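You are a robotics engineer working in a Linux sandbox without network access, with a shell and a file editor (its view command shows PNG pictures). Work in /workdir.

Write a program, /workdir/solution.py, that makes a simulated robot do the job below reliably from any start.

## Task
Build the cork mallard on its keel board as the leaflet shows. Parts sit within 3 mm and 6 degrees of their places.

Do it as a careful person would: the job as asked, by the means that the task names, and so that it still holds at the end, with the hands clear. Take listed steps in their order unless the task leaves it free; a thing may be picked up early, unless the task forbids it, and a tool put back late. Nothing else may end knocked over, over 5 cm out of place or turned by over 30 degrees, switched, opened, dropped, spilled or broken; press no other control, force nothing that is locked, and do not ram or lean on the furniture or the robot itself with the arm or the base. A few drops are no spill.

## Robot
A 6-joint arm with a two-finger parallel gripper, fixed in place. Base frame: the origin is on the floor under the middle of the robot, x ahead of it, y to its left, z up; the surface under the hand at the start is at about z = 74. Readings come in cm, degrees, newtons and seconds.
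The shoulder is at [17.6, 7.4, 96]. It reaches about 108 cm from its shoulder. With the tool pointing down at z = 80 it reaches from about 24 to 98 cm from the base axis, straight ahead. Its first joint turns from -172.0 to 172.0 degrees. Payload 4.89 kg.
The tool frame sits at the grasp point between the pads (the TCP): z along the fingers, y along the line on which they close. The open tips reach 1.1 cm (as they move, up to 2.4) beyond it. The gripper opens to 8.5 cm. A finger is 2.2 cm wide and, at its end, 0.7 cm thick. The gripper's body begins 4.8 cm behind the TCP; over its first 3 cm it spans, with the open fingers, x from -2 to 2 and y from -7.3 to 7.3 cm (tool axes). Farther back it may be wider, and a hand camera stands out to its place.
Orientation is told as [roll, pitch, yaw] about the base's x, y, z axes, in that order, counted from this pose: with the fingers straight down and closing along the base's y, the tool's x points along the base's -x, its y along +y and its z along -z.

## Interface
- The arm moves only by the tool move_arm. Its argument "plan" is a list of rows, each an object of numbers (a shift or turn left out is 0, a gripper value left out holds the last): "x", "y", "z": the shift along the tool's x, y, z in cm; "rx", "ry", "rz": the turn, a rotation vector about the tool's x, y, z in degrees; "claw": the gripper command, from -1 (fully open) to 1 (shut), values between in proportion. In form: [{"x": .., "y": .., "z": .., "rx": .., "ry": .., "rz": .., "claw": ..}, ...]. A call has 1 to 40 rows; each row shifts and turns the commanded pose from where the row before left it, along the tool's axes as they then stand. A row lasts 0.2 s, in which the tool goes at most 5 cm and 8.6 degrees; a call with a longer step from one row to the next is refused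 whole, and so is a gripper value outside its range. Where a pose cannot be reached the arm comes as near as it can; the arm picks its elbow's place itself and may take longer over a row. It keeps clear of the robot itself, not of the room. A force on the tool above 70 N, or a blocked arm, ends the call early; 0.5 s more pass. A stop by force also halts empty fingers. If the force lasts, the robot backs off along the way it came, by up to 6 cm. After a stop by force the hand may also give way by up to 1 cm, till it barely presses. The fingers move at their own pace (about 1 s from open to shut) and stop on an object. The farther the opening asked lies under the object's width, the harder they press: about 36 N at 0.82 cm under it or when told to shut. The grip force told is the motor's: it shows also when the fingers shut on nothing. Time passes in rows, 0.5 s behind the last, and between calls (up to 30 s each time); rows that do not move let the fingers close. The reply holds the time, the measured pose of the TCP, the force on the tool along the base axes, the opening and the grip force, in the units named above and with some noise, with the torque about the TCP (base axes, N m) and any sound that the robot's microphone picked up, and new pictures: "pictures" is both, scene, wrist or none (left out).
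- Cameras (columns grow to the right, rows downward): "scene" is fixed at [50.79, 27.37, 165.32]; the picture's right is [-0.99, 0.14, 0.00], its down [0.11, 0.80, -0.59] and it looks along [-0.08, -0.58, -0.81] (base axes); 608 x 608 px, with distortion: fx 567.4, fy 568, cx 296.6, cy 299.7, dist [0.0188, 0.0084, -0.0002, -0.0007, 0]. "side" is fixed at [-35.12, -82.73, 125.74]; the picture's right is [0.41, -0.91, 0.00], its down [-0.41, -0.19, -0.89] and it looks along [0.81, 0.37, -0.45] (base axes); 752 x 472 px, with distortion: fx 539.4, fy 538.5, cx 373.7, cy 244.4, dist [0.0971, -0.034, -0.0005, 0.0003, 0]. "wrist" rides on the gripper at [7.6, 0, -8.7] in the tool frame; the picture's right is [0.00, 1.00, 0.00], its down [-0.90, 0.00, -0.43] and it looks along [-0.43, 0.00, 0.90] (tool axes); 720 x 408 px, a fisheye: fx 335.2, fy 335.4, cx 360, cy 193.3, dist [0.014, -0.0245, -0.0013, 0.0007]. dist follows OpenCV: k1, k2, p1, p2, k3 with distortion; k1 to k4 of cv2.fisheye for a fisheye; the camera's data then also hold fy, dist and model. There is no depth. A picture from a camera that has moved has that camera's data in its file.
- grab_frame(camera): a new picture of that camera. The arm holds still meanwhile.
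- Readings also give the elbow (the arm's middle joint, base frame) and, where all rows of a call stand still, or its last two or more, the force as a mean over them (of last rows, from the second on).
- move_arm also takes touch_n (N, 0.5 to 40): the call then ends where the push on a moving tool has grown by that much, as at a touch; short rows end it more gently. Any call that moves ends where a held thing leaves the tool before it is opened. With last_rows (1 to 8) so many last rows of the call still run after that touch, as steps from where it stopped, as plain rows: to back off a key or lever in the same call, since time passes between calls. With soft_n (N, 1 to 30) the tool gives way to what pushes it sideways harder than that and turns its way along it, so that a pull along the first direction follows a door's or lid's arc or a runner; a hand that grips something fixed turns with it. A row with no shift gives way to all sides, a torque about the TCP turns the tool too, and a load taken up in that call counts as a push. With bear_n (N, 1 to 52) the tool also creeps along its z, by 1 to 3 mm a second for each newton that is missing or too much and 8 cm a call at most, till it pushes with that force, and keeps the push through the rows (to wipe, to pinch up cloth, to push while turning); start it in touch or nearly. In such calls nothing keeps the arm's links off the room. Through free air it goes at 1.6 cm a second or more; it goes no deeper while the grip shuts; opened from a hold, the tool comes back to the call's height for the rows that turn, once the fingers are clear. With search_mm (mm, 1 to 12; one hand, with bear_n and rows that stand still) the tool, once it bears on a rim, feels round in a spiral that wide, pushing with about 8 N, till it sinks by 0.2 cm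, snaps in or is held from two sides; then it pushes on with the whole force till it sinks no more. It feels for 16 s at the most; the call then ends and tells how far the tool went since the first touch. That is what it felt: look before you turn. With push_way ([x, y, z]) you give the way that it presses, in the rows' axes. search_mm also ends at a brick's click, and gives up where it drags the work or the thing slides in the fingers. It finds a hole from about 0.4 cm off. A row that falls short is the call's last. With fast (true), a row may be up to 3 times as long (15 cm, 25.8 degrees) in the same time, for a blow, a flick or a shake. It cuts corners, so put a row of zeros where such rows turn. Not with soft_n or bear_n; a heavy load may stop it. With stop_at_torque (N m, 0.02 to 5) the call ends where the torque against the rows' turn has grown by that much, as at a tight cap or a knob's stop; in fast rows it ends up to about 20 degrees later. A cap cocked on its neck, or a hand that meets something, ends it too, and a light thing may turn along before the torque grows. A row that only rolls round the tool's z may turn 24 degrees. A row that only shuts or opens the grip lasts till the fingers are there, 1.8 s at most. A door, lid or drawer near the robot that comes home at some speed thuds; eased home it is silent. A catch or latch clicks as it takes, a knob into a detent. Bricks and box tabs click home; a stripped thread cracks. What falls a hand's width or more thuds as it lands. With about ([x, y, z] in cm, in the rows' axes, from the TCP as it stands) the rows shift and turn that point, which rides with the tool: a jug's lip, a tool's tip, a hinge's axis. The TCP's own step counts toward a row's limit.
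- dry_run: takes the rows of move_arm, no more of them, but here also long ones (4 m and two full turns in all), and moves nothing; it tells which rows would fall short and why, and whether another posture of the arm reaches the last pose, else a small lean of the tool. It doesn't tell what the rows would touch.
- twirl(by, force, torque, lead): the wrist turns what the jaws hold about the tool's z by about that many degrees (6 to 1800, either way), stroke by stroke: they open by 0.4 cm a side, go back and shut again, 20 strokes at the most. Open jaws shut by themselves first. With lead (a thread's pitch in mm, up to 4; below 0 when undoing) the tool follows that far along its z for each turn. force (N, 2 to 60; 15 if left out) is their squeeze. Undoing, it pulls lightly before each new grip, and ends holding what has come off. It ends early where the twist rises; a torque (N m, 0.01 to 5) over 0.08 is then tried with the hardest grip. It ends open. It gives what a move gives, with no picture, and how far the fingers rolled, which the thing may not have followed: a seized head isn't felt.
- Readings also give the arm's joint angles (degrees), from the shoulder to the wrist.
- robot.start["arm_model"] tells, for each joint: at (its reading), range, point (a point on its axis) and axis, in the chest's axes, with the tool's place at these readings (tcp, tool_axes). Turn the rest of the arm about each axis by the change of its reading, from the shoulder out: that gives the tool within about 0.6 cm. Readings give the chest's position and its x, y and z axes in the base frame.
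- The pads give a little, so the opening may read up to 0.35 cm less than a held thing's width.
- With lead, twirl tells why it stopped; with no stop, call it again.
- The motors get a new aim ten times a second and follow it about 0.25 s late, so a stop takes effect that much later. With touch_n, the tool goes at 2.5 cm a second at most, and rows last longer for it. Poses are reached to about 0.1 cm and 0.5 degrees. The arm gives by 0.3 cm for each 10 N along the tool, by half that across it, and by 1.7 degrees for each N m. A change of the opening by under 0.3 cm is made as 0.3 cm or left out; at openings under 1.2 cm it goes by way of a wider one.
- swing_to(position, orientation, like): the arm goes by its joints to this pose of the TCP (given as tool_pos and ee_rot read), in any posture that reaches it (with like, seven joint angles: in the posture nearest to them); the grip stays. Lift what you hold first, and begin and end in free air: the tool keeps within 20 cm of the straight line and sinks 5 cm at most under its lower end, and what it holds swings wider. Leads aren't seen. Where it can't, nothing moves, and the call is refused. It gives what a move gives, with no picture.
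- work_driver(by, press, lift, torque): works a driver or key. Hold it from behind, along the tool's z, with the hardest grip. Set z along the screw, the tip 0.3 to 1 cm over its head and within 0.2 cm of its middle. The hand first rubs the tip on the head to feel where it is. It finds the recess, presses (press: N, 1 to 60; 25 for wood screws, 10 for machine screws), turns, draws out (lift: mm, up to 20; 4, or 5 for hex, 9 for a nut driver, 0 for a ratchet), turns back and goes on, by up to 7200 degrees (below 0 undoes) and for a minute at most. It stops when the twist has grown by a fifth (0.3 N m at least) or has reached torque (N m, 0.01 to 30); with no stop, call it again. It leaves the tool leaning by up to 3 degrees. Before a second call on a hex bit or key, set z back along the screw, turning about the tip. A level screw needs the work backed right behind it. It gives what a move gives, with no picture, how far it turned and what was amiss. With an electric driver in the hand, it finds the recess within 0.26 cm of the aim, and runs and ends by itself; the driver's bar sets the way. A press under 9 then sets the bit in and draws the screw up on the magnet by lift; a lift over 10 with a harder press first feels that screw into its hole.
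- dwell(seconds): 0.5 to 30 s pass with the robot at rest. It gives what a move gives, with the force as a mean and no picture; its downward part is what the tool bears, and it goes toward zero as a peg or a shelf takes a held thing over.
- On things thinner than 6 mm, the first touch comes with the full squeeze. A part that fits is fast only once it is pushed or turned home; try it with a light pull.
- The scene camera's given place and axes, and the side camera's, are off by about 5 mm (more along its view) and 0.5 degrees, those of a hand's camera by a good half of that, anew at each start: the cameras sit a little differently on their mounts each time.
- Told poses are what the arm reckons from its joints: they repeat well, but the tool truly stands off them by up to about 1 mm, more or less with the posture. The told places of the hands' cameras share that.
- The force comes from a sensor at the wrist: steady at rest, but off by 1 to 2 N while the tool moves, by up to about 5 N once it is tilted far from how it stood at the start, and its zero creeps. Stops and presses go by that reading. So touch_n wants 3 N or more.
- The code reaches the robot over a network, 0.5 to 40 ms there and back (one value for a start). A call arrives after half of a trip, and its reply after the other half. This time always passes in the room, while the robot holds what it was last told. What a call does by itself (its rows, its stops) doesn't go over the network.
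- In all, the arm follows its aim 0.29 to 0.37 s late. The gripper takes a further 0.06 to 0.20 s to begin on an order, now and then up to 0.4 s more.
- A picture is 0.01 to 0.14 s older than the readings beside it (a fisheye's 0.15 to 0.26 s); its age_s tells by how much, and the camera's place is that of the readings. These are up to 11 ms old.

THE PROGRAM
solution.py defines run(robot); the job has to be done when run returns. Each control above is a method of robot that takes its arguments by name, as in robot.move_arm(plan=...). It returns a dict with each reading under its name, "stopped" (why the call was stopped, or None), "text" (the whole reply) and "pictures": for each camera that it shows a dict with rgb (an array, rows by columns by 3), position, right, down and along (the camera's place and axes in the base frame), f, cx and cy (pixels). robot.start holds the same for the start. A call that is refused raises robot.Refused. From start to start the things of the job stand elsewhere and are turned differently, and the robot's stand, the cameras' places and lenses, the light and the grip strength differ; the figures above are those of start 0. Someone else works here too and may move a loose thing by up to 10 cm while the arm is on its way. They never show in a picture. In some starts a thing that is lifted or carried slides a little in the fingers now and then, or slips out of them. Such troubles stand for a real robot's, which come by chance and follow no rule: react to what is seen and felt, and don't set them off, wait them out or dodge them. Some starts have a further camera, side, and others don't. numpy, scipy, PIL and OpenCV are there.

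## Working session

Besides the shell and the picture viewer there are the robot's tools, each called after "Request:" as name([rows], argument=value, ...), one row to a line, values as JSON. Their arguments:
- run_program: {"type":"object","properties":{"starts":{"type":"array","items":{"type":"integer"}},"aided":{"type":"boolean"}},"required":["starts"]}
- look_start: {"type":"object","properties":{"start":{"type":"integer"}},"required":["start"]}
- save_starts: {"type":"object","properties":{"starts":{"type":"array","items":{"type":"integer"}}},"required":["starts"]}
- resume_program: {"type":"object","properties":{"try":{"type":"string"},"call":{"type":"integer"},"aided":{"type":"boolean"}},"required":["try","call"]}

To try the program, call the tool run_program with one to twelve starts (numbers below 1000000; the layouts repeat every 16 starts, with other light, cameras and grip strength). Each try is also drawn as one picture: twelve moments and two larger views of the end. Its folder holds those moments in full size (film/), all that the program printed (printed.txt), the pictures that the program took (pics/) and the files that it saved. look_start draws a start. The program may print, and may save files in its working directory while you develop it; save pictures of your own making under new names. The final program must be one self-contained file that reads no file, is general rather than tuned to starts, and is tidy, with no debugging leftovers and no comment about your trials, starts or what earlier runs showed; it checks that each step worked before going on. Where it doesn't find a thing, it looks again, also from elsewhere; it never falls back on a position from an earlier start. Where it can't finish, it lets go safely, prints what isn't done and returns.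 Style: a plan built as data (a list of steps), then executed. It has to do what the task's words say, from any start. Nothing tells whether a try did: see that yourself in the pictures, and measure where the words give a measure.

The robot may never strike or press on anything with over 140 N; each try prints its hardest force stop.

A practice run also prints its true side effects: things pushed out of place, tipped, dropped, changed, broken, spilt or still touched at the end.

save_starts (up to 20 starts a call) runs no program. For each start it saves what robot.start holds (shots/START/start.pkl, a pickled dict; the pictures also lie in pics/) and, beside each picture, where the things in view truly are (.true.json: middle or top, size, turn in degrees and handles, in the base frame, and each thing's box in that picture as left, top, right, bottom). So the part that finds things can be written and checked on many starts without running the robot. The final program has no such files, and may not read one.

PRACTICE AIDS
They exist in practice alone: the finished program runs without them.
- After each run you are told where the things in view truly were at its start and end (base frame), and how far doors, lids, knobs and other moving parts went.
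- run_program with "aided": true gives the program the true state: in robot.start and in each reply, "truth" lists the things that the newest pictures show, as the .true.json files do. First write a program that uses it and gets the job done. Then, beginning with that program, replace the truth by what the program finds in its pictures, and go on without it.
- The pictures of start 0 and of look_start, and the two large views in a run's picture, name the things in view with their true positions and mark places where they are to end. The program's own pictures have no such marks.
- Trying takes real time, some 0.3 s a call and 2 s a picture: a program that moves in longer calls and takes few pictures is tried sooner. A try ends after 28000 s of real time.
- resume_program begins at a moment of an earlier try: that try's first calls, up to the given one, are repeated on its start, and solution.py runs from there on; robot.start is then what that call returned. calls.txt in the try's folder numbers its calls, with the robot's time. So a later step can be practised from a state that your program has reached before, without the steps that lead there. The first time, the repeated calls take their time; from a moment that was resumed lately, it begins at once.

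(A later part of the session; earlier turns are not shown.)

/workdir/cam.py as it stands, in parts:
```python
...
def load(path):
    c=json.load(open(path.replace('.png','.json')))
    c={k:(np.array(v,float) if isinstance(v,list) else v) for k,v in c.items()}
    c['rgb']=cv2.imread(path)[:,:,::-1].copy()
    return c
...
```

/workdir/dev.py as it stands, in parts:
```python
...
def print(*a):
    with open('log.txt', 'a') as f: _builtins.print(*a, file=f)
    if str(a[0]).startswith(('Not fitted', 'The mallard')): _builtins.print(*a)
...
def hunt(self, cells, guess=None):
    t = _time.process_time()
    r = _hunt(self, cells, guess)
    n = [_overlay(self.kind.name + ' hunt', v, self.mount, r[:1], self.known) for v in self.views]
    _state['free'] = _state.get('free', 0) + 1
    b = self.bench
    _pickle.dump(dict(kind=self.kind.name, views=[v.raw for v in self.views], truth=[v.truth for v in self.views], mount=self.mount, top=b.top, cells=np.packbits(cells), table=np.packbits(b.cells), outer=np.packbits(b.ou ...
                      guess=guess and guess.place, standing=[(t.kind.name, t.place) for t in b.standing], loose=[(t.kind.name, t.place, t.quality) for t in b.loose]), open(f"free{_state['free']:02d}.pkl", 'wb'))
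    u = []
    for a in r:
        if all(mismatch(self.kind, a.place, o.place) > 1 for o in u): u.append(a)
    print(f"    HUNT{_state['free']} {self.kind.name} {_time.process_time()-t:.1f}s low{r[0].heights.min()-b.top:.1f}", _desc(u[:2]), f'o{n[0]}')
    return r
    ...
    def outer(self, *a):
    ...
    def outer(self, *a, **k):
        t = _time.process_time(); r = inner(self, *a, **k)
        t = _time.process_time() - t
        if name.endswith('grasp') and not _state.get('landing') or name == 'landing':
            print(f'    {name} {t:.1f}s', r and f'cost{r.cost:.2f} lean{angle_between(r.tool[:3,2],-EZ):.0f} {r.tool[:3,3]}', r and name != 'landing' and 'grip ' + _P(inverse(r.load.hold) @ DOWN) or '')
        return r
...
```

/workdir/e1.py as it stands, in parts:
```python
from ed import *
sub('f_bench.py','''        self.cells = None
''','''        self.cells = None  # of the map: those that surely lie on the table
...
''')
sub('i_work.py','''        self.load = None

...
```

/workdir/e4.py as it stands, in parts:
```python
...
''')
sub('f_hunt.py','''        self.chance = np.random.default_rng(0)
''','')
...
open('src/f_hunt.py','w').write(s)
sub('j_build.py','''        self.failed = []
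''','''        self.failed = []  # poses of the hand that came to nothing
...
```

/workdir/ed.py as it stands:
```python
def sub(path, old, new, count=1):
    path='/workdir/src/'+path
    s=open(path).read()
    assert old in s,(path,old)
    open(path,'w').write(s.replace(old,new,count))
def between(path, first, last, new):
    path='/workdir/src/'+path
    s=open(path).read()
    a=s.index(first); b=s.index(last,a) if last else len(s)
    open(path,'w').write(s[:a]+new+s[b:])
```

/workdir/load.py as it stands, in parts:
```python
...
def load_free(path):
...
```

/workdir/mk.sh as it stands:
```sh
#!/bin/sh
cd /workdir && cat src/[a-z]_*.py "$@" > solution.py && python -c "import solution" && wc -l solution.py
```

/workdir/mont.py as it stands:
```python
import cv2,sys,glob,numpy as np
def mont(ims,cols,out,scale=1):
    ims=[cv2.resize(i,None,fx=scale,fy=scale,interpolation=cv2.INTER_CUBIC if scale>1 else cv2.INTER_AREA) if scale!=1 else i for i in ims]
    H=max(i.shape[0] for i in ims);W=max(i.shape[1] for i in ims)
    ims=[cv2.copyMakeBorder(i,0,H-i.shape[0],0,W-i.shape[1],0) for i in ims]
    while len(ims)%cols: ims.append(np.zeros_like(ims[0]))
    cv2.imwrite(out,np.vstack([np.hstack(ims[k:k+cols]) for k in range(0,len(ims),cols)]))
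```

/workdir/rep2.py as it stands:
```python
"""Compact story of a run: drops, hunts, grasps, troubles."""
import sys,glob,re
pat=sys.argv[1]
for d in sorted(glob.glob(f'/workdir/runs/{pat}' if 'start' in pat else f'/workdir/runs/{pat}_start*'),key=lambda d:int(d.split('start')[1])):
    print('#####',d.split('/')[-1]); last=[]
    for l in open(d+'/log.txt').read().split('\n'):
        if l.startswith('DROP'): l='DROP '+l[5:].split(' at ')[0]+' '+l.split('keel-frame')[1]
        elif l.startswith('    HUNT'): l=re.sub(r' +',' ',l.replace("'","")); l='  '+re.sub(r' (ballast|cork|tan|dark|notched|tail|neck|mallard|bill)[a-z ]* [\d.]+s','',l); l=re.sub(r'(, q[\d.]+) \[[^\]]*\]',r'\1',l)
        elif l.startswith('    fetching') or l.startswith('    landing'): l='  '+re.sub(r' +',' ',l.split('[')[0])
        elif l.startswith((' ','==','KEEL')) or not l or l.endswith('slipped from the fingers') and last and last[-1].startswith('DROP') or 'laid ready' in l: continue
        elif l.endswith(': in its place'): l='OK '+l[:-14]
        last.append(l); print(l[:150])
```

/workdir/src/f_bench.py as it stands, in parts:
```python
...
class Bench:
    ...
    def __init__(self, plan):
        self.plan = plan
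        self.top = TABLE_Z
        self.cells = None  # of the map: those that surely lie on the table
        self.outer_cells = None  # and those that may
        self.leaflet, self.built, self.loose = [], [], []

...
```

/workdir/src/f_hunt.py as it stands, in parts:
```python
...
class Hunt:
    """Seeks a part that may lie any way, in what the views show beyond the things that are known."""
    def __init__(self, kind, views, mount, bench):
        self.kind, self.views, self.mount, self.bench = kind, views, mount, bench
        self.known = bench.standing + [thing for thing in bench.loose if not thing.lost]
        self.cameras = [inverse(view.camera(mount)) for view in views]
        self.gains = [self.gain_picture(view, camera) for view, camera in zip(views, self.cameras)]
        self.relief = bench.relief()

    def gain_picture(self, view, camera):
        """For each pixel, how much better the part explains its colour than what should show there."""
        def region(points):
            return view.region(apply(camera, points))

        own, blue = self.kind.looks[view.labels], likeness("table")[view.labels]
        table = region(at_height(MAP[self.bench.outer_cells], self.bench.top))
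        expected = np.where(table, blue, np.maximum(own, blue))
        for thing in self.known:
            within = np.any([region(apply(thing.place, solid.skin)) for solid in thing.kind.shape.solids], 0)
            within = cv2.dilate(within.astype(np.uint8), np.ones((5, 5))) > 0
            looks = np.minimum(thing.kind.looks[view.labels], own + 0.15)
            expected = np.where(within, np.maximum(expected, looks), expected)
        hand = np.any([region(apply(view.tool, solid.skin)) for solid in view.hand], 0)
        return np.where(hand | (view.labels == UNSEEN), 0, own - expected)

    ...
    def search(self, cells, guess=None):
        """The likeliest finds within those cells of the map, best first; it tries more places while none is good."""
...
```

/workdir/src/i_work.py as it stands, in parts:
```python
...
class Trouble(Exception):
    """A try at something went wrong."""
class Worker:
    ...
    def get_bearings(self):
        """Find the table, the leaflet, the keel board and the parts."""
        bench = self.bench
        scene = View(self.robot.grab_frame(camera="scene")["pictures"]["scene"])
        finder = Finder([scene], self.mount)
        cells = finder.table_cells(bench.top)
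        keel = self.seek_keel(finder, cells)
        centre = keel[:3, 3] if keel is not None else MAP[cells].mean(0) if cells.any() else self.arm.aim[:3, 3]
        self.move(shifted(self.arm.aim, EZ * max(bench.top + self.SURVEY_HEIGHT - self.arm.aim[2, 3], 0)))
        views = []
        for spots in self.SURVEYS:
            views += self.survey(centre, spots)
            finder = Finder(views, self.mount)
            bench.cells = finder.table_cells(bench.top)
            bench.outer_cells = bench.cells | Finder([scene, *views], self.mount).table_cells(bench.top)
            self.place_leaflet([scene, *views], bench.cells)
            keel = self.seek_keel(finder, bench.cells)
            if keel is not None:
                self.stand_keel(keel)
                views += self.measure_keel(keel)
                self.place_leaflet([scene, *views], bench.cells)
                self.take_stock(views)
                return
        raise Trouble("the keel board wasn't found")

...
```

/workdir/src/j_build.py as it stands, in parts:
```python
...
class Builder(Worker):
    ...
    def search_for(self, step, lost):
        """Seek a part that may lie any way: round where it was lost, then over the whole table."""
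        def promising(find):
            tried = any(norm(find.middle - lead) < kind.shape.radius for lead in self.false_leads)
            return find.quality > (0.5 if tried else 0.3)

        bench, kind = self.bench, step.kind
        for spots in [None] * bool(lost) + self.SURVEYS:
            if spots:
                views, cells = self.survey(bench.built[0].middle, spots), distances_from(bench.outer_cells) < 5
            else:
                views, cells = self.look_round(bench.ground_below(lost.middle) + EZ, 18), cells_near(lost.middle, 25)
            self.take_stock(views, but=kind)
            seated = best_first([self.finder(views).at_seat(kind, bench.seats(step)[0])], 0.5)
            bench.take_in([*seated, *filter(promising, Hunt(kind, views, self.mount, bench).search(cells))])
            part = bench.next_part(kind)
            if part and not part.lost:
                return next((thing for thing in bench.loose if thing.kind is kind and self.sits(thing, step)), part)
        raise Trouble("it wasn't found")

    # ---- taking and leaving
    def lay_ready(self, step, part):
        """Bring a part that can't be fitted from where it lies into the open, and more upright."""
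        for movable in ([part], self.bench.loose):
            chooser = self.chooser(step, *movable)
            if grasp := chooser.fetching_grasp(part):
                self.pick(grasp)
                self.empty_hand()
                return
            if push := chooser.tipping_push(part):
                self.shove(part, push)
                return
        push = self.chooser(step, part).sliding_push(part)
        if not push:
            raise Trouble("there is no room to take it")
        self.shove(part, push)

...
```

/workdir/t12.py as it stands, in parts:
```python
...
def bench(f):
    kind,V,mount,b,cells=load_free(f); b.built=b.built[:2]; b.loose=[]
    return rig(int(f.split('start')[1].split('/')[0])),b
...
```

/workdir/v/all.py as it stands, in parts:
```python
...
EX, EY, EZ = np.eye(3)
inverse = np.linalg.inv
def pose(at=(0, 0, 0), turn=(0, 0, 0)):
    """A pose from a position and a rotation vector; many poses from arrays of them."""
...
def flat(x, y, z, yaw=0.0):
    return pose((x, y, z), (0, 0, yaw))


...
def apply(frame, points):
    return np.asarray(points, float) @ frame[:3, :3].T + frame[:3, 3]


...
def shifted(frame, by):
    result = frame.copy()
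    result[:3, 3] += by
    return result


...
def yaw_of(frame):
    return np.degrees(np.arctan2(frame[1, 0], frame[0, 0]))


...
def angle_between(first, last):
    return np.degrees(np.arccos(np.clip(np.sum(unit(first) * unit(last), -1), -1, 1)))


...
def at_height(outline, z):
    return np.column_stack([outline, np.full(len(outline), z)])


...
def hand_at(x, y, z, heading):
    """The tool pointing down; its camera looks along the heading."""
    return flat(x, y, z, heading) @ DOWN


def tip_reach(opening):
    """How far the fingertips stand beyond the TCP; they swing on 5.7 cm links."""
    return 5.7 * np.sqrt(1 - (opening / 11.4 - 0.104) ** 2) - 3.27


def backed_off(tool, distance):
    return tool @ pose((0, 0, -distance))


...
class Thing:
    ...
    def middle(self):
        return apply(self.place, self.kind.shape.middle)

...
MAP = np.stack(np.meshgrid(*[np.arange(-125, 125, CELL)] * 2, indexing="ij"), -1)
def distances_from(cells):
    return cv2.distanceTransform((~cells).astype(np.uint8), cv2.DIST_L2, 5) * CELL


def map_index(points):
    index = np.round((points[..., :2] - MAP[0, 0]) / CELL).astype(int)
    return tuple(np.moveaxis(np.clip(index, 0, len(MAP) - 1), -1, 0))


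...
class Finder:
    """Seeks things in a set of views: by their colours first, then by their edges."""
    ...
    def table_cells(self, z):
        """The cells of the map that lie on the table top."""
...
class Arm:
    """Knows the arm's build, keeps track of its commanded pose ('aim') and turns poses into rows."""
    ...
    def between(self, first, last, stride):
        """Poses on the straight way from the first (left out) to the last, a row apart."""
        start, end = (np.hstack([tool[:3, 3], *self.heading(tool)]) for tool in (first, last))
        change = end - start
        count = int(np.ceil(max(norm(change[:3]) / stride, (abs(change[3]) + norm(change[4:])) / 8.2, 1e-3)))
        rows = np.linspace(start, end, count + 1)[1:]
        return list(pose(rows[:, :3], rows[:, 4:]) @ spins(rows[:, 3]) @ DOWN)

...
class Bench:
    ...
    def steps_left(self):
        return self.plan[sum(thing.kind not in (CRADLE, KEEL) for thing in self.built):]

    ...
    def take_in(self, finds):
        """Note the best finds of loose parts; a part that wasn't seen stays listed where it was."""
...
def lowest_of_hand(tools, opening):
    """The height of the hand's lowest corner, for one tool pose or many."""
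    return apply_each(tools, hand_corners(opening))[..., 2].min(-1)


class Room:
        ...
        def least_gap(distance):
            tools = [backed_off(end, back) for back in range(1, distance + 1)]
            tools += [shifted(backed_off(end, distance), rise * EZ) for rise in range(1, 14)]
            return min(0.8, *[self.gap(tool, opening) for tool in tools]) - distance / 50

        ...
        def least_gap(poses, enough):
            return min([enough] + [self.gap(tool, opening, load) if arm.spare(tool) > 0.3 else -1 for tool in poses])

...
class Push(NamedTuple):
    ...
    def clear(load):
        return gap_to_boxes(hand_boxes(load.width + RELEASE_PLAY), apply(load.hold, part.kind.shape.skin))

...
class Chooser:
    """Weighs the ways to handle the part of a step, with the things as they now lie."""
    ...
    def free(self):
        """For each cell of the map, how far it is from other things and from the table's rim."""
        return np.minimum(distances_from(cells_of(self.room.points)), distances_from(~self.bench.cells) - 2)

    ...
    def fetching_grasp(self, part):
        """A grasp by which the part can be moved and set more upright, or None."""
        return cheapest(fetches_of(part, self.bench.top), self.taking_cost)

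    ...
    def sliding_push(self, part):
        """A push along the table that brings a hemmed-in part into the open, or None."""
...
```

View /workdir/v/m.png

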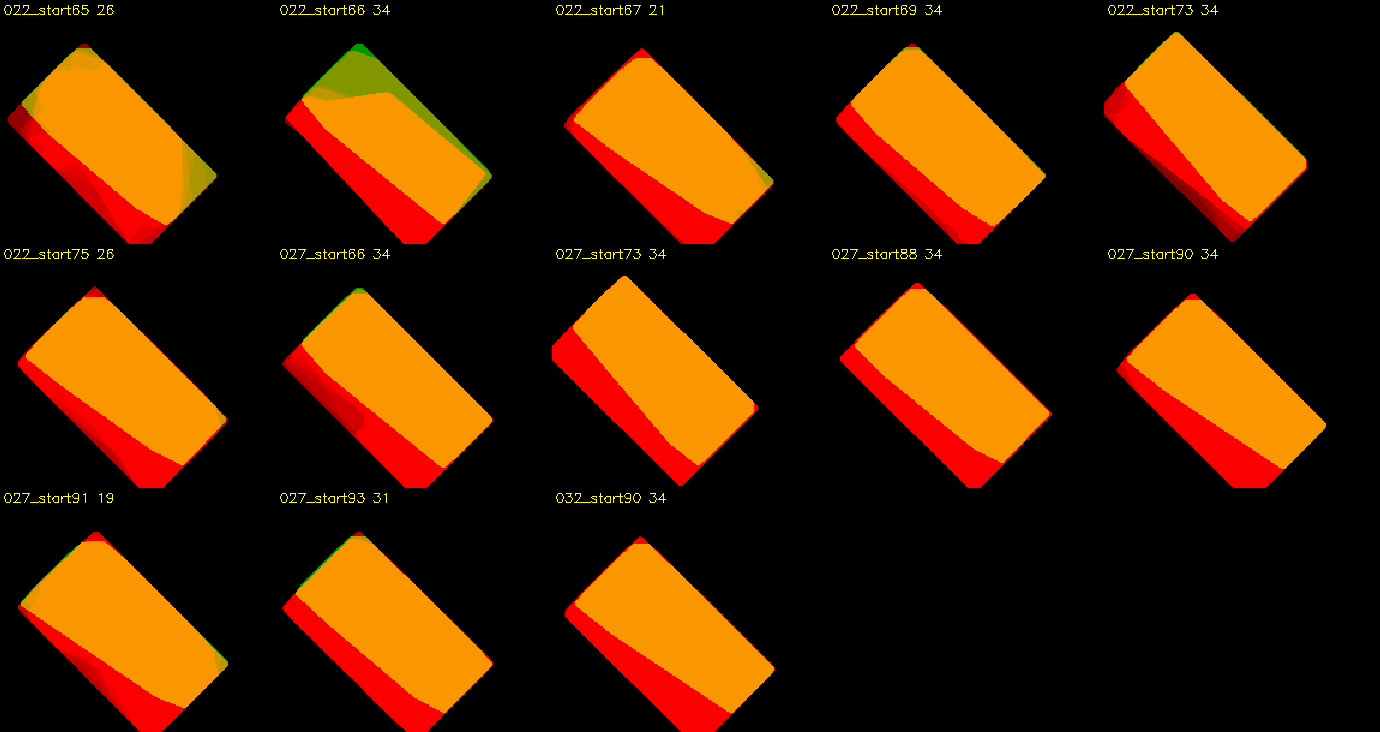

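```bash
cd /workdir && cat > e5.py <<'EOF'
from ed import *
sub('f_bench.py','''        self.cells = None  # of the map: those that surely lie on the table
        self.outer_cells = None  # and those that may
''','''        self.cells = None
''')
sub('i_work.py','''            bench.outer_cells = bench.cells | Finder([scene, *views], self.mount).table_cells(bench.top)
''','')
sub('f_hunt.py','''        self.cameras = [''','''        self.table = at_height(MAP[bench.cells | Finder(views, mount).table_cells(bench.top)], bench.top)
        self.cameras = [''')
sub('f_hunt.py','''        table = region(at_height(MAP[self.bench.outer_cells], self.bench.top))
        expected = np.where(table, blue, np.maximum(own, blue))
''','''        expected = np.where(region(self.table), blue, np.maximum(own, blue))
''')
sub('j_build.py','distances_from(bench.outer_cells) < 5','distances_from(bench.cells) < 20')
sub('j_build.py','''        raise Trouble("it wasn't found")
''','''        self.false_leads.clear()
        raise Trouble("it wasn't found")
''')
EOF
python e5.py
sed -i 's/ outer=np.packbits(b.outer_cells),//' dev.py; sed -i '/outer_cells/d' mkshim.py load.py
sed -i 's/for args in .*/for args in [(70,4,(0.8,10),(0.6,1)),(70,3,(1.0,8),(0.4,0.7))]:/' t23.py; time python t23.py
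cat > t21.py <<'EOF'
from load import *
for n in sys.argv[1:]:
    kind,V,mount,b,cells=load_free(f'runs/027_start73/free{n}.pkl')
    r=Hunt(kind,V,mount,b).search(distances_from(b.cells)<20)
    print(n,len(V),[f'q{a.quality:.2f} {a.middle} yaw{yaw_of(a.place):.0f} tilt{a.tilt:.0f}' for a in r[:2]])
EOF
python t21.py 12 13 14
```

```text
start90/free17 | q0.83 d0.1 n65; q0.47 d1.1 n69; | q0.48 d2.9 n69; q0.41 d2.5 n69;
start90/free20 | q0.83 d0.1 n36; q0.83 d0.1 n37; | q0.39 d2.5 n69; q0.83 d0.1 n19;
start90/free21 | q0.51 d2.6 n69; q0.39 d1.3 n69; | q0.66 d0.5 n27; q0.87 d0.1 n56;
start90/free24 | q0.50 d2.0 n69; q0.85 d0.1 n 8; | q0.54 d1.9 n69; q0.85 d0.1 n12;
start90/free25 | q0.64 d0.2 n69; q0.31 d1.6 n69; | q0.86 d0.0 n 0; q0.86 d0.0 n 0;
start90/free01 | q0.62 d0.3 n69; q0.42 d1.9 n69; | q0.81 d0.2 n57; q0.77 d0.3 n 0;
start90/free02 | q0.46 d0.7 n69; q0.73 d0.2 n17; | q0.42 d0.8 n69; q0.50 d0.3 n69;
start90/free09 | q0.58 d0.6 n69; q0.57 d0.5 n69; | q0.72 d0.3 n 0; q0.71 d0.1 n43;
start90/free12 | q0.69 d0.3 n33; q0.35 d0.9 n69; | q0.75 d0.3 n 0; q0.36 d1.1 n69;
start90/free15 | q0.38 d2.4 n69; q0.39 d1.8 n69; | q0.41 d1.5 n69; q0.36 d1.2 n69;
12 3 ['q0.77 [  47.4  -102.68   74.62] yaw-149 tilt1', 'q0.77 [  47.4  -102.68   74.61] yaw-149 tilt1']
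13 3 ['q0.15 [  7.18 -93.69  78.34] yaw-44 tilt50', 'q0.13 [  6.95 -93.39  78.4 ] yaw133 tilt50']
14 4 ['q0.68 [  47.43 -102.69   74.52] yaw-149 tilt1', 'q0.68 [  47.45 -102.71   74.48] yaw-148 tilt1']
real	2m29.446s
user	4m42.934s
sys	0m3.061s
```

```bash
cd /workdir && cat g1.py | head -30; cat > t25.py <<'EOF'
from load import *
st=pickle.load(open('shots/90/start.pkl','rb'))
class R: start=st
arm=Arm(R)
kind,V,mount,b,cells=load_free('runs/027_start90/free18.pkl')
for k in range(3):
    p=Hunt(kind,V,mount,b).search(cells)[0]
    if p.quality>.7: break
print(p.quality,p.middle,p.tilt)
b.take_in([p]); step=b.steps_left[0]
for mov in ([p],b.loose):
    c=Chooser(arm,b,step,mov,[])
    g=c.fetching_grasp(p); print('fetch',g and (g.cost,g.tool[:3,3],angle_between(g.tool[:3,2],-EZ)))
s=Chooser(arm,b,step,[p],[]).sliding_push(p); print('push',s and (s.cost,s.first[:3,3],s.last[:3,3]))
EOF
python t25.py
```

```text
from load import *
class R: pass
def rig(start):
    r=R(); r.start=pickle.load(open(f'shots/{start}/start.pkl','rb')); return Arm(r)
def show(arm,b,part):
    step=next(s for s in PLAN if s.kind is part.kind)
    c=Chooser(arm,b,step,[part],[]); t=time.time()
    g=None
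    if g: print('fits',round(g.cost,2)); return None
    g=c.fetching_grasp(part)
    if not g: print(f'NO GRASP {time.time()-t:.1f}s'); return None
    l=c.landing(g.load)
    print(f'grasp {time.time()-t:.1f}s cost{g.cost:.1f} lean{angle_between(g.tool[:3,2],-EZ):.0f} w{g.load.width} at{inverse(g.load.hold)[:3,3]}','landing',l and f'cost{l.cost:.1f} lean{angle_between(l.tool[:3,2],-EZ):.0f} heldtilt{Thing(part.kind,l.tool@g.load.hold).tilt:.0f} resttilt{Thing(part.kind,l.place).tilt:.0f} {l.place[:3,3]}')
    return l and l.place
if __name__=='__main__':
  for f,st in ():
    kind,V,mount,b,cells=load_free('runs/'+f+'.pkl')
    part=Hunt(kind,V,mount,b).search(cells)[0]; b.loose=[t for t in b.loose if t.kind is not kind]+[part]
    show(rig(st),b,part)
  kind,V,mount,b,cells=load_free("runs/011_start1/free04.pkl"); arm=rig(1); b.loose=[]; Chooser.can_fit=lambda s,l:True
  for kind in dict.fromkeys(s.kind for s in PLAN):
    for down,rest in zip(kind.topples,kind.rests[1:]):
      for yaw in (120,):
        part=Thing(kind,flat(68,-20,b.top,yaw)@rest,1); b.loose=[part]
        print(kind.name,np.round(down,2),end=': '); show(arm,b,part)
0.7658253742149298 [ 59.12 -34.92  79.12] 72.88036853700453
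fetch None
fetch None
push None
```

```bash
cd /workdir && cat >> t25.py <<'EOF'
s=Chooser(arm,b,step,b.loose,[]).sliding_push(p); print('push',s and (s.cost,s.first[:3,3],s.last[:3,3]))
c=Chooser(arm,b,step,[p],[]); top=b.top; skin=apply(p.place,kind.shape.skin)
for a in range(0,360,15):
    frame=flat(*p.middle[:2],top,a); way=frame[:3,0]
    crowding=np.maximum(3-c.free[map_index(skin+np.outer(range(21),way)[:,None])],0).mean(1)
    rear=apply(inverse(frame),skin)[:,0].min(); gaps=[]
    for lean, heading in itertools.product((0, -20, 20, -35, 35), range(0, 360, 90)):
        first = frame @ pose((rear - 1.8) * EX, lean * EX) @ hand_at(0, 0, tip_reach(0), heading)
        first = shifted(first, (top + 0.25 - lowest_of_hand(first, 0)) * EZ)
        last=shifted(first,(crowding.argmin()+1)*way)
        gaps.append(c.least_gap([backed_off(first,4),first,*arm.between(first,last,2.)],0))
    print(a,crowding.argmin(),crowding[::4].round(2),round(max(gaps),2))
EOF
python t25.py
```

```text
0.7658253742149298 [ 59.12 -34.92  79.12] 72.88036853700453
fetch None
fetch None
push None
push (np.float64(3.333333333333333), array([ 49.11, -43.76,  76.89]), array([ 63.96, -28.91,  76.89]))
0 20 [1.81 2.46 2.35 1.7  0.74 0.25] 0.0
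15 20 [1.81 2.13 1.85 1.46 0.85 0.26] 0.0
30 20 [1.81 1.73 1.32 0.72 0.34 0.12] 0.2
45 20 [1.81 1.29 0.87 0.42 0.18 0.02] 0.0
60 20 [1.81 1.03 0.9  0.62 0.3  0.04] 0.0
75 20 [1.81 1.   1.13 0.68 0.15 0.  ] 0.0
90 15 [1.81 1.09 1.25 0.38 0.13 1.68] 0.0
105 12 [1.81 1.23 1.22 0.13 1.44 4.31] 0.0
120 11 [1.81 1.34 1.24 0.24 2.88 4.94] 0.0
135 11 [1.81 1.37 1.37 0.4  3.37 4.99] 0.0
150 12 [1.81 1.31 1.57 0.4  2.88 4.94] 0.0
165 13 [1.81 1.16 1.57 0.58 1.45 4.31] 0.0
180 16 [1.81 0.99 1.29 1.08 0.55 1.7 ] 0.0
195 20 [1.81 1.05 0.78 1.   0.77 0.18] 0.0
210 20 [1.81 1.47 0.9  0.5  0.18 0.01] 0.2
225 20 [1.81 2.11 2.11 1.99 1.75 1.29] 0.0
240 0 [1.81 2.63 2.91 2.77 2.44 1.86] 1.45
255 0 [1.81 2.9  3.   2.92 2.71 2.19] 0.0
270 20 [1.81 2.98 3.   3.   2.68 1.37] 0.0
285 19 [1.81 2.99 3.   2.97 1.7  0.69] 0.0
300 18 [1.81 2.98 2.95 2.79 0.67 0.24] 0.0
315 19 [1.81 2.96 2.83 2.47 0.39 0.  ] 0.0
330 20 [1.81 2.88 2.71 2.09 0.57 0.  ] 0.0
345 20 [1.81 2.71 2.58 1.75 0.95 0.02] 0.0
```

```bash
cd /workdir && cat > e6.py <<'EOF'
from ed import *
sub('j_build.py','''        for movable in ([part], self.bench.loose):
            chooser = self.chooser(step, *movable)
            if grasp''','''        choosers = self.chooser(step, part), self.chooser(step, *self.bench.loose)
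        for chooser in choosers:
            if grasp''')
sub('j_build.py','''        push = self.chooser(step, part).sliding_push(part)
''','''        push = choosers[0].sliding_push(part) or choosers[1].sliding_push(part)
''')
EOF
python e6.py; python mkshim.py 027_start90 17 doubt && echo "Builder.TRIES = 8" >> shim.py && ./mk.sh dev.py shim.py
```

```text
['364 848.5 s move_arm']
2378 solution.py
```

Request:
resume_program(try="027_start90", call=364)

```text
start 90: the program ran to its end; ended at 1328 s after 185 calls; force stops 0; side effects: cork mid was dropped, not set down; cork low was dropped, not set down; cork lead0 was dropped, not set down; picture: runs/033_start90/film.png
truly, at the start (base frame, cm): ballast weight middle [44.4, -46.4, 74.7], turned -77.0 degrees; ballast weight middle [46.8, -27.9, 74.7], turned 156.0 degrees; tan cork ring middle [28.4, -57.3, 74.9], turned -136.0 degrees; dark cork ring middle [89.7, -31.8, 74.9], turned -132.0 degrees; notched cork ring middle [42.5, -70.1, 74.9], turned -126.0 degrees; tail board middle [42.3, -40.1, 75.5], turned -136.0 degrees; cork back middle [74.5, -17.8, 75.8], turned -128.0 degrees; neck collar middle [51.2, -34.6, 74.4], turned -126.0 degrees; mallard head middle [60.7, -60.1, 76.9], turned 176.0 degrees; bill middle [60.9, -29.3, 74.9], turned 146.0 degrees
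truly, at the end (base frame, cm): tan cork ring middle [60.2, -44.6, 79.1], turned -135.0 degrees; dark cork ring middle [60.2, -44.6, 80.8], turned -135.0 degrees; notched cork ring middle [60.2, -44.6, 82.5], turned -135.0 degrees; tail board middle [68.2, -36.6, 83.9], turned -136.0 degrees; cork back middle [60.1, -44.6, 85.2], turned -135.0 degrees; neck collar middle [54.7, -50.1, 84.7], turned -45.0 degrees; mallard head middle [54.3, -50.5, 88.1], turned -135.0 degrees; bill middle [51.4, -53.4, 88.6], turned -135.0 degrees; keel board middle [60.2, -44.5, 80.9], turned -135.0 degrees; leaflet middle [82.6, -65.7, 87.3], turned -138.0 degrees
The mallard is built.
```

```bash
cd /workdir; python rep2.py 033 | cut -c1-140 | head -50
```

```text
##### 033_start90
   HUNT1 low-1.3 [q0.34 [ 59.16 -34.91 78.19] yaw-145 tilt102, q0.34 yaw-143 tilt117] o3
   HUNT2 low0.0 [q0.47 [ 58.87 -35.09 79.44] yaw-144 tilt71, q0.41 yaw-149 tilt71] o6
   fetching_grasp 11.3s None 
   fetching_grasp 12.1s None 
   HUNT3 low0.3 [q0.32 [ 72.2 -29.93 77.43] yaw28 tilt125, q0.29 yaw-140 tilt122] o11
   HUNT4 low-0.4 [q0.34 [ 65.77 -33.56 76.85] yaw-150 tilt125, q0.32 yaw-142 tilt120] o14
   HUNT5 low2.0 [q0.39 [ 66.58 -31.95 81.45] yaw-137 tilt104, q0.35 yaw-145 tilt121] o19
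   HUNT6 low1.0 [q0.51 [ 66.6 -32.79 80.26] yaw33 tilt104, q0.51 yaw36 tilt74] o24
   HUNT7 low1.3 [q0.32 [ 67.89 -32.3 79.27] yaw-139 tilt118, q0.31 yaw-149 tilt128] o27
   HUNT8 low2.0 [q0.36 [ 67.01 -32.33 80.14] yaw-139 tilt108, q0.29 yaw26 tilt6] o32
   HUNT9 low-0.8 [q0.69 [ 66.19 -30.9 78.61] yaw-148 tilt73, q0.50 yaw-139 tilt104] o37
   HUNT10 low-0.1 [q0.89 [ 66.06 -30.66 79.12] yaw-146 tilt73, q0.56 yaw36 tilt76] o40
   fetching_grasp 3.6s cost11.70 lean36 
   landing 0.3s cost7.13 lean50 
   HUNT11 low-0.1 [q0.96 [ 77.45 -20.43 75.68] yaw173 tilt0, q0.85 yaw173 tilt180] o47
CHECKED lost 0 moved [-0.  0.  0.] [0. 0. 0.]
OK cork back
OK neck collar
OK mallard head
OK bill
The mallard is built.
```

```bash
cd /workdir && python rep2.py 027_start90 | head -24 | cut -c1-130
```

```text
##### 027_start90
ballast weight: the fingers didn't close on it
   HUNT1 low0.0 [q0.94 [ 44.09 -53.92 74.72] yaw2 tilt0, q0.93 yaw-50 tilt1] o14
DROP ballast weight row 11/18  [ 7.61 -1.64 11.99]
   HUNT2 low-0.1 [q0.90 [ 51.89 -40.27 74.65] yaw-137 tilt2, q0.90 yaw-15 tilt1] o22
OK ballast weight
DROP ballast weight row 10/15  [-2.48 -5.28  3.99]
   HUNT3 low4.2 [q0.91 [ 58.74 -39.48 78.89] yaw-137 tilt1, q0.91 yaw-71 tilt3] o38
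   HUNT4 low4.2 [q0.91 [ 58.77 -39.45 78.92] yaw112 tilt0, q0.91 yaw-147 tilt0] o41
OK ballast weight
DROP tan cork ring row 15/22  [10.66 -4.49 12.22]
   HUNT5 low-0.1 [q0.90 [ 48.92 -46.68 77.53] yaw-97 tilt32, q0.44 yaw87 tilt33] o56
   HUNT6 low-0.1 [q0.90 [ 48.91 -46.64 77.54] yaw-97 tilt32, q0.40 yaw84 tilt33] o59
OK tan cork ring
DROP dark cork ring row 11/21  [-18.77   7.58  12.19]
   HUNT7 low-0.1 [q0.90 [ 77.24 -37.15 75.26] yaw-110 tilt5, q0.81 yaw-110 tilt174] o75
   HUNT8 low-0.1 [q0.92 [ 77.24 -37.16 75.29] yaw-110 tilt5, q0.77 yaw-110 tilt174] o78
OK dark cork ring
DROP notched cork ring row 18/21  [ 0.17 -0.   12.18]
   HUNT9 low-0.6 [q0.05 [ 32.63 -38.73 83.73] yaw-171 tilt105, q0.04 yaw-164 tilt77] o94
OK notched cork ring
DROP tail board row 12/18  [-4.2  -5.26 10.8 ]
   HUNT10 low-0.1 [q0.84 [ 52.5 -29.54 76.74] yaw110 tilt17, q0.51 yaw110 tilt157] o102
   HUNT11 low-0.3 [q0.57 [ 52.75 -30.03 74.94] yaw110 tilt162, q0.40 yaw111 tilt154] o105
```

```bash
cd /workdir && ls runs/027_start90 | grep -v "^o[0-9]\|^free"; grep -rl "not set down" runs/*/*.txt | head; cat runs/027_start90/printed.txt | head; sed -n '/DROP ballast weight row 11/,+14p' runs/027_start90/log.txt | cut -c1-200
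```

```text
calls.txt
film
film.png
log.txt
pics
printed.txt
solution.py
Not fitted: cork back, neck collar, mallard head, bill
DROP ballast weight row 11/18 at [ 53.75 -48.68  90.2 ] keel-frame [ 7.61 -1.64 11.99]
      m  2 t125 [58.39, -46.29, 92.12] [-0.2, -0.1, -135.0] d[-0.02 -0.02  0.02] [ 0.1 -0.1 -0.5] F[-0.03 -0.82 -0.43] w4.29   
      m  2 t127 [58.39, -46.29, 92.12] [-0.2, -0.1, -135.0] d[-0.02 -0.02  0.02] [ 0.1 -0.1 -0.5] F[-0.05 -0.75 -0.29] w0.0   
ballast weight: it slipped from the fingers
== ballast weight cpu 31
      m  3 t128 [58.46, -46.17, 99.01] [0.1, -0.1, -120.4] d[-0.03 -0.01  0.05] [-0.1 -0.  -0.4] F[ 0.   0.2 -0.3] w0.0   
      m  2 t130 [58.45, -46.18, 99.01] [0.1, -0.1, -120.5] d[-0.04 -0.02  0.05] [-0.1 -0.  -0.5] F[ 0.14  0.09 -0.23] w8.47   
      m 12 t135 [58.45, -46.17, 99.01] [-0.1, -0.1, 149.8] d[-0.04 -0.01  0.05] [ 0.1  0.  -0.2] F[ 0.4 -0.1 -0.2] w8.47   
      m 23 t141 [58.45, -46.16, 99.0] [0.1, 0.2, -30.2] d[-0.04 -0.    0.04] [ 0.2  0.1 -0.2] F[ 0.  -0.5 -0.5] w8.47   
      stock tan cork ring views=3 0.7s ['q0.46 [ 42.67 -70.12  74.91] yaw-124 tilt0', 'q0.30 [ 29.43 -57.28  74.91] yaw-127 tilt0', 'q0.12 [ 27.63 -49.25  74.91] yaw132 tilt0'] 
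      stock dark cork ring views=3 0.4s ['q0.40 [ 89.62 -31.38  74.89] yaw39 tilt0', 'q0.09 [ 81.52 -21.5   74.89] yaw151 tilt0'] 
      stock notched cork ring views=3 0.7s ['q0.79 [ 42.66 -70.19  74.89] yaw-126 tilt0', 'q0.48 [ 29.47 -57.55  74.89] yaw52 tilt0', 'q0.14 [ 27.07 -50.14  74.89] yaw-57 tilt0'] 
      stock tail board views=3 0.4s ['q0.68 [ 42.34 -40.21  75.51] yaw-135 tilt0', 'q0.20 [ 10.57 -91.41  75.51] yaw49 tilt0', 'q0.12 [  7.15 -88.21  75.51] yaw42 tilt0'] 
      stock cork back views=3 0.4s ['q0.82 [ 74.29 -17.78  75.76] yaw-128 tilt0', 'q0.25 [ 88.91 -33.15  75.76] yaw-115 tilt0', 'q0.17 [ 78.91 -13.54  75.76] yaw33 tilt0'] 
      stock neck collar views=3 0.6s ['q0.76 [ 51.12 -34.61  74.47] yaw142 tilt0', 'q0.26 [ 40.31 -42.17  74.47] yaw164 tilt0', 'q0.12 [ 53.87 -15.58  74.47] yaw-160 tilt0'] 
```

```bash
cd /workdir && for r in runs/027_start* runs/022_start*; do echo "## $r"; grep -A2 "^DROP" $r/log.txt | grep -v "^--" | awk '/^DROP/{printf "%s | ", substr($0,6,22); next} {if (match($0,/heard[^]]*/)) printf "%s ", substr($0,RSTART,60); n++; if (n%2==0) printf "\n"}' | head -5; done 2>/dev/null | head -70
```

```text
## runs/027_start66
ballast weight row 16/ | 
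ballast weight row 22/ | 
tan cork ring row 14/2 | 
dark cork ring row 22/ | 
## runs/027_start73
ballast weight row 31/ | 
ballast weight row 12/ | 
tan cork ring row 19/2 | 
dark cork ring row 10/ | 
notched cork ring row  | 
## runs/027_start88
ballast weight row 8/1 | 
ballast weight row 8/1 | 
tan cork ring row 11/2 | 
dark cork ring row 10/ | 
notched cork ring row  | 
## runs/027_start90
ballast weight row 11/ | 
ballast weight row 10/ | 
tan cork ring row 15/2 | 
dark cork ring row 11/ | 
notched cork ring row  | 
## runs/027_start91
ballast weight row 10/ | 
ballast weight row 14/ | 
tan cork ring row 17/2 | 
dark cork ring row 23/ | 
notched cork ring row  | 
## runs/027_start93
ballast weight row 14/ | 
ballast weight row 12/ | 
tan cork ring row 20/2 | 
dark cork ring row 27/ | 
notched cork ring row  | 
## runs/022_start65
ballast weight row 21/ | 
ballast weight row 10/ | 
tan cork ring row 19/2 | 
dark cork ring row 18/ | 
notched cork ring row  | 
## runs/022_start66
ballast weight row 21/ | 
## runs/022_start67
ballast weight row 12/ | 
ballast weight row 13/ | 
tan cork ring row 11/2 | 
dark cork ring row 20/ | 
notched cork ring row  | 
## runs/022_start69
ballast weight row 11/ | 
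ballast weight row 10/ | 
tan cork ring row 17/2 | 
dark cork ring row 20/ | 
notched cork ring row  | 
## runs/022_start73
ballast weight row 33/ | 
ballast weight row 10/ | 
tan cork ring row 19/2 | 
dark cork ring row 10/ | 
notched cork ring row  | 
## runs/022_start75
ballast weight row 17/ | 
ballast weight row 14/ | 
tan cork ring row 19/2 | 
dark cork ring row 25/ | 
notched cork ring row  | 
```

```bash
cd /workdir && awk '/^DROP ballast weight row 11/{f=1} f' runs/027_start90/log.txt | grep -v "stock\|refine\|search" | cut -c1-190 | sed -n '10,48p'; grep -n "^DROP\|in its place" -A1 runs/027_start90/log.txt | grep -v "^--" | awk '{print substr($0,1,50)}' | head -48
```

```text
    HUNT2 ballast weight 2.9s low-0.1 ['q0.90 [ 51.89 -40.27  74.65] yaw-137 tilt2', 'q0.90 [ 51.89 -40.3   74.64] yaw-15 tilt1'] o22
    fitting_grasp 0.1s cost0.42 lean2 [ 51.88 -40.34  76.56] grip [-0.  -0.   2.6] [ 0. -0. 90.]
      m 10 t152 [51.89, -40.56, 82.51] [2.0, 1.4, -47.2] d[ 0.03  0.02 -0.04] [ 0.1 -0.3 -0.2] F[0.  0.2 0.4] w8.47   
    fitting_grasp 0.2s cost0.00 lean0 [ 51.94 -40.26  76.58] grip [ 0.   -0.    2.57] [ 0. -0. 90.]
      m  2 t155 [51.9, -40.56, 82.52] [2.0, 1.4, -47.2] d[ 0.04  0.02 -0.03] [ 0.1 -0.3 -0.2] F[-0.04  0.11  0.13] w5.02   
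      m  2 t156 [51.97, -40.26, 80.56] [0.2, 0.0, -46.8] d[ 0.03 -0.   -0.02] [ 0.1 -0.1 -0.1] F[ 0.2 -0.9 -0.5] w5.02   
      m  9 t159 [52.03, -40.28, 76.61] [0.2, 0.0, -46.8] d[ 0.09 -0.02  0.03] [ 0.1 -0.1 -0.1] F[-0.1 -0.8  0. ] w5.02 {'touch_n': 6}  
      m  2 t160 [52.03, -40.28, 76.61] [0.2, 0.0, -46.8] d[ 0.09 -0.02  0.03] [ 0.1 -0.1 -0.1] F[ 0.04 -0.68  0.05] w3.34   
    gauge s0.86/0.87 change [-0.04  0.04  0.  ] [ 0.  -0.   0.5] bias [ 0.   -0.02  0.03] [-0.2 -0.  -0. ] o27
      m 19 t166 [58.59, -46.14, 83.84] [0.1, 0.2, -134.3] d[ 0.03  0.02 -0.02] [ 0.2 -0.1 -0. ] F[ 0.3 -0.7 -0.6] w3.34   
    measu s0.73/0.73 change [-0.04  0.03 -0.01] [ 0.  -0.6 -0. ] seat [-0.03  0.    3.05] [ 0.4 -0.1 -0. ] o28
      m  4 t169 [58.59, -46.18, 83.02] [0.1, 0.2, -134.3] d[ 0.03 -0.02 -0.04] [ 0.2 -0.1 -0. ] F[ 0.3 -0.3 -0.8] w3.34 {'touch_n': 6}  
      m  2 t170 [58.58, -46.19, 83.07] [0.5, 0.5, -134.8] d[ 0.05 -0.09  0.01] [-0.  -0.2 -0.6] F[-0.1 -0.3 -1.5] w3.34 {'touch_n': 6}  
      m  2 t171 [58.54, -46.08, 83.04] [0.5, 0.5, -134.3] d[ 0.04 -0.05  0.03] [-0.3 -0.3 -0.6] F[ 0.4 -0.5 -1.7] w3.34 {'touch_n': 6}  
      m  8 t173 [58.5, -46.11, 81.94] [0.5, 0.5, -134.3] d[ 0.   -0.08 -0.03] [-0.3 -0.3 -0.6] F[ 0.2 -0.6 -1.9] w3.34 {'touch_n': 5}  
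    measu s0.72/0.72 change [ 0.02 -0.01  0.01] [ 0.1 -0.  -0. ] seat [0.05 0.01 1.14] [0.1 0.2 0. ] o29
      m  4 t176 [58.52, -46.06, 81.15] [0.5, 0.5, -134.3] d[ 0.02 -0.03 -0.03] [-0.3 -0.3 -0.6] F[-0.2 -0.2 -1. ] w3.34 {'touch_n': 6}  
      m 10 t178 [58.52, -46.09, 80.8] [0.5, 0.5, -134.3] d[ 0.02 -0.06  0.46] [-0.3 -0.3 -0.6] F[-0.1 -0.2  0.1] w3.34 {'touch_n': 4} stopped in row 7: the force on the tool changed by as mu
    measu s0.73/0.73 change [-0.01  0.   -0.02] [-0.1 -0.7 -0. ] seat [0.06 0.01 0.01] [0.8 0.3 0. ] o30
      m  2 t180 [58.51, -46.09, 80.8] [0.1, 0.9, -134.3] d[ 0.01 -0.06  0.  ] [ 0.3 -0.3 -0.6] F[-0.04 -0.1   0.28] w4.33   
      m  5 t182 [58.47, -46.07, 86.8] [0.2, 0.9, -134.3] d[ 0.01 -0.01  0.  ] [ 0.2 -0.4 -0.6] F[ 0.  -0.9 -0.6] w4.33   
      m  2 t184 [58.47, -46.07, 86.8] [0.1, 0.9, -134.3] d[ 0.01 -0.01  0.  ] [ 0.3 -0.3 -0.6] F[ 0.07 -0.77 -0.71] w8.47   
ballast weight: in its place
== ballast weight cpu 40
    fitting_grasp 0.2s cost0.00 lean0 [ 46.75 -28.    76.58] grip [0.   0.   2.57] [ -0.  -0. -90.]
      m 10 t188 [46.84, -27.95, 82.54] [0.0, 0.2, -133.8] d[ 0.09  0.05 -0.04] [ 0.1 -0.1 -0.3] F[ 0.2 -0.8 -0.6] w8.47   
    fitting_grasp 0.2s cost0.00 lean0 [ 46.84 -27.96  76.58] grip [ 0.   -0.    2.57] [ -0.  -0. -90.]
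      m  2 t191 [46.84, -27.96, 82.53] [0.0, 0.2, -133.8] d[ 0.09  0.04 -0.05] [ 0.1 -0.1 -0.3] F[ 0.1  -0.83 -0.54] w5.02   
      m  2 t192 [46.95, -27.86, 80.53] [0.0, 0.2, -135.3] d[ 0.11  0.1  -0.05] [ 0.1 -0.1 -0.2] F[ 0.3 -0.5  0. ] w5.02   
      m  9 t194 [46.98, -27.94, 76.57] [0.0, 0.2, -135.3] d[ 0.14  0.02 -0.01] [ 0.1 -0.1 -0.2] F[ 0.  -0.5 -0.4] w5.02 {'touch_n': 6}  
      m  2 t196 [46.98, -27.93, 76.57] [0.0, 0.2, -135.3] d[ 0.14  0.03 -0.01] [ 0.1 -0.1 -0.2] F[-0.35 -0.52 -0.54] w3.23   
    gauge s0.89/0.91 change [-0.01  0.06 -0.  ] [-0.   0.   0.2] bias [-0.    0.02  0.03] [ 0. -0.  0.] o35
DROP ballast weight row 10/15 at [ 58.26 -38.94  82.2 ] keel-frame [-2.48 -5.28  3.99]
      m  2 t202 [62.17, -42.49, 84.09] [0.1, 0.5, -135.3] d[-0.03  0.01  0.  ] [-0.1 -0.1 -0. ] F[-0.39 -0.68 -0.47] w4.29   
      m  2 t203 [62.18, -42.49, 84.09] [0.1, 0.5, -135.3] d[-0.02  0.01  0.  ] [-0.1 -0.1 -0. ] F[-0.42 -0.69 -0.46] w0.0   
ballast weight: it slipped from the fingers
== ballast weight cpu 41
      m 11 t207 [62.06, -42.52, 99.01] [0.3, -0.1, -149.5] d[-0.03  0.05  0.05] [-0.3 -0.1  0.5] F[ 0.1  -0.73 -0.07] w0.0   
      m  2 t209 [62.06, -42.52, 99.01] [0.3, -0.1, -149.8] d[-0.03  0.05  0.05] [-0.3 -0.1  0.2] F[ 0.42 -0.64 -0.59] w8.51   
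84:DROP ballast weight row 11/18 at [ 53.75 -48.68
85-      m  2 t125 [58.39, -46.29, 92.12] [-0.2, -
129:ballast weight: in its place
130-== ballast weight cpu 40
141:DROP ballast weight row 10/15 at [ 58.26 -38.9
142-      m  2 t202 [62.17, -42.49, 84.09] [0.1, 0
185:ballast weight: in its place
186-== tan cork ring cpu 55
197:DROP tan cork ring row 15/22 at [ 49.58 -48.84
198-      m  2 t293 [57.93, -49.48, 92.27] [-0.1, 
247:tan cork ring: in its place
248-== dark cork ring cpu 73
259:DROP dark cork ring row 11/21 at [ 78.86 -36.4
260-      m  2 t400 [70.46, -36.02, 92.37] [-0.2, 
305:dark cork ring: in its place
306-== notched cork ring cpu 85
317:DROP notched cork ring row 18/21 at [ 60.15 -4
318-      m  2 t494 [62.9, -47.5, 90.9] [-0.3, 0.5
334:notched cork ring: in its place
335-== tail board cpu 93
346:DROP tail board row 12/18 at [ 59.48 -37.73  8
347-      m  2 t536 [66.54, -35.69, 90.17] [-0.4, 
494:tail board: in its place
495-== cork back cpu 155
506:DROP cork back row 15/21 at [ 64.04 -37.25  91
507-      m  2 t832 [61.44, -42.19, 94.3] [0.3, 0.
```

```bash
cd /workdir && awk '($2>484&&$2<490)||($2>495&&$2<500)||($2>822&&$2<828)' runs/027_start90/calls.txt; printf 'def run(robot):\n    robot.dwell(seconds=1)\n' > solution.py
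```

```text
212 484.7 s move_arm
213 486.1 s move_arm
214 487.2 s move_arm
217 495.4 s move_arm
218 496.9 s move_arm
219 499.2 s move_arm
352 823.4 s move_arm
353 825.3 s move_arm
354 826.4 s move_arm
```

Request:
resume_program(try="027_start90", call=214)

```text
start 90: the program ran to its end; ended at 489 s after 1 calls; force stops 0; side effects: cork high is still touched; cork mid was dropped, not set down; cork low was dropped, not set down; cork lead0 was dropped, not set down; picture: runs/034_start90/film.png
truly, at the start (base frame, cm): ballast weight middle [44.4, -46.4, 74.7], turned -77.0 degrees; ballast weight middle [46.8, -27.9, 74.7], turned 156.0 degrees; tan cork ring middle [28.4, -57.3, 74.9], turned -136.0 degrees; dark cork ring middle [89.7, -31.8, 74.9], turned -132.0 degrees; notched cork ring middle [42.5, -70.1, 74.9], turned -126.0 degrees; tail board middle [42.3, -40.1, 75.5], turned -136.0 degrees; cork back middle [74.5, -17.8, 75.8], turned -128.0 degrees; neck collar middle [51.2, -34.6, 74.4], turned -126.0 degrees; mallard head middle [60.7, -60.1, 76.9], turned 176.0 degrees; bill middle [60.9, -29.3, 74.9], turned 146.0 degrees
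truly, at the end (base frame, cm): ballast weight middle [58.5, -46.0, 78.9], turned -110.0 degrees; ballast weight middle [62.1, -42.6, 78.9], turned -144.0 degrees; tan cork ring middle [60.1, -44.6, 79.1], turned -135.0 degrees; dark cork ring middle [60.2, -44.6, 80.9], turned -135.0 degrees; notched cork ring middle [42.4, -70.0, 74.9], turned -126.0 degrees; tail board middle [42.3, -40.1, 75.5], turned -136.0 degrees; cork back middle [74.5, -17.8, 75.8], turned -128.0 degrees; neck collar middle [51.2, -34.6, 74.4], turned -126.0 degrees; mallard head middle [60.7, -60.1, 76.9], turned 176.0 degrees; bill middle [60.9, -29.3, 74.9], turned 146.0 degrees; keel board middle [60.1, -44.5, 80.9], turned -135.0 degrees; leaflet middle [82.6, -65.7, 87.3], turned -138.0 degrees
```

Request:
resume_program(try="027_start90", call=219)

```text
start 90: the program ran to its end; ended at 501 s after 1 calls; force stops 0; side effects: cork mid was dropped, not set down; cork low was dropped, not set down; cork lead0 was dropped, not set down; picture: runs/035_start90/film.png
truly, at the start (base frame, cm): ballast weight middle [44.4, -46.4, 74.7], turned -77.0 degrees; ballast weight middle [46.8, -27.9, 74.7], turned 156.0 degrees; tan cork ring middle [28.4, -57.3, 74.9], turned -136.0 degrees; dark cork ring middle [89.7, -31.8, 74.9], turned -132.0 degrees; notched cork ring middle [42.5, -70.1, 74.9], turned -126.0 degrees; tail board middle [42.3, -40.1, 75.5], turned -136.0 degrees; cork back middle [74.5, -17.8, 75.8], turned -128.0 degrees; neck collar middle [51.2, -34.6, 74.4], turned -126.0 degrees; mallard head middle [60.7, -60.1, 76.9], turned 176.0 degrees; bill middle [60.9, -29.3, 74.9], turned 146.0 degrees
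truly, at the end (base frame, cm): ballast weight middle [58.6, -46.0, 78.9], turned -110.0 degrees; ballast weight middle [62.1, -42.6, 78.9], turned -144.0 degrees; tan cork ring middle [60.1, -44.6, 79.1], turned -135.0 degrees; dark cork ring middle [60.2, -44.6, 80.9], turned -135.0 degrees; notched cork ring middle [60.2, -44.5, 82.6], turned -135.0 degrees; tail board middle [42.3, -40.1, 75.5], turned -136.0 degrees; cork back middle [74.5, -17.8, 75.8], turned -128.0 degrees; neck collar middle [51.2, -34.6, 74.4], turned -126.0 degrees; mallard head middle [60.7, -60.1, 76.9], turned 176.0 degrees; bill middle [60.9, -29.3, 74.9], turned 146.0 degrees; keel board middle [60.1, -44.5, 80.9], turned -135.0 degrees; leaflet middle [82.6, -65.7, 87.3], turned -138.0 degrees
```

```bash
cd /workdir && cp -r src old/src_035 && ./mk.sh dev.py && python unused.py | cut -c1-200
```

```text
2360 solution.py
long [2250, 2251, 2252, 2270, 2280, 2281, 2285, 2295, 2311, 2314, 2315, 2340, 2360]
```

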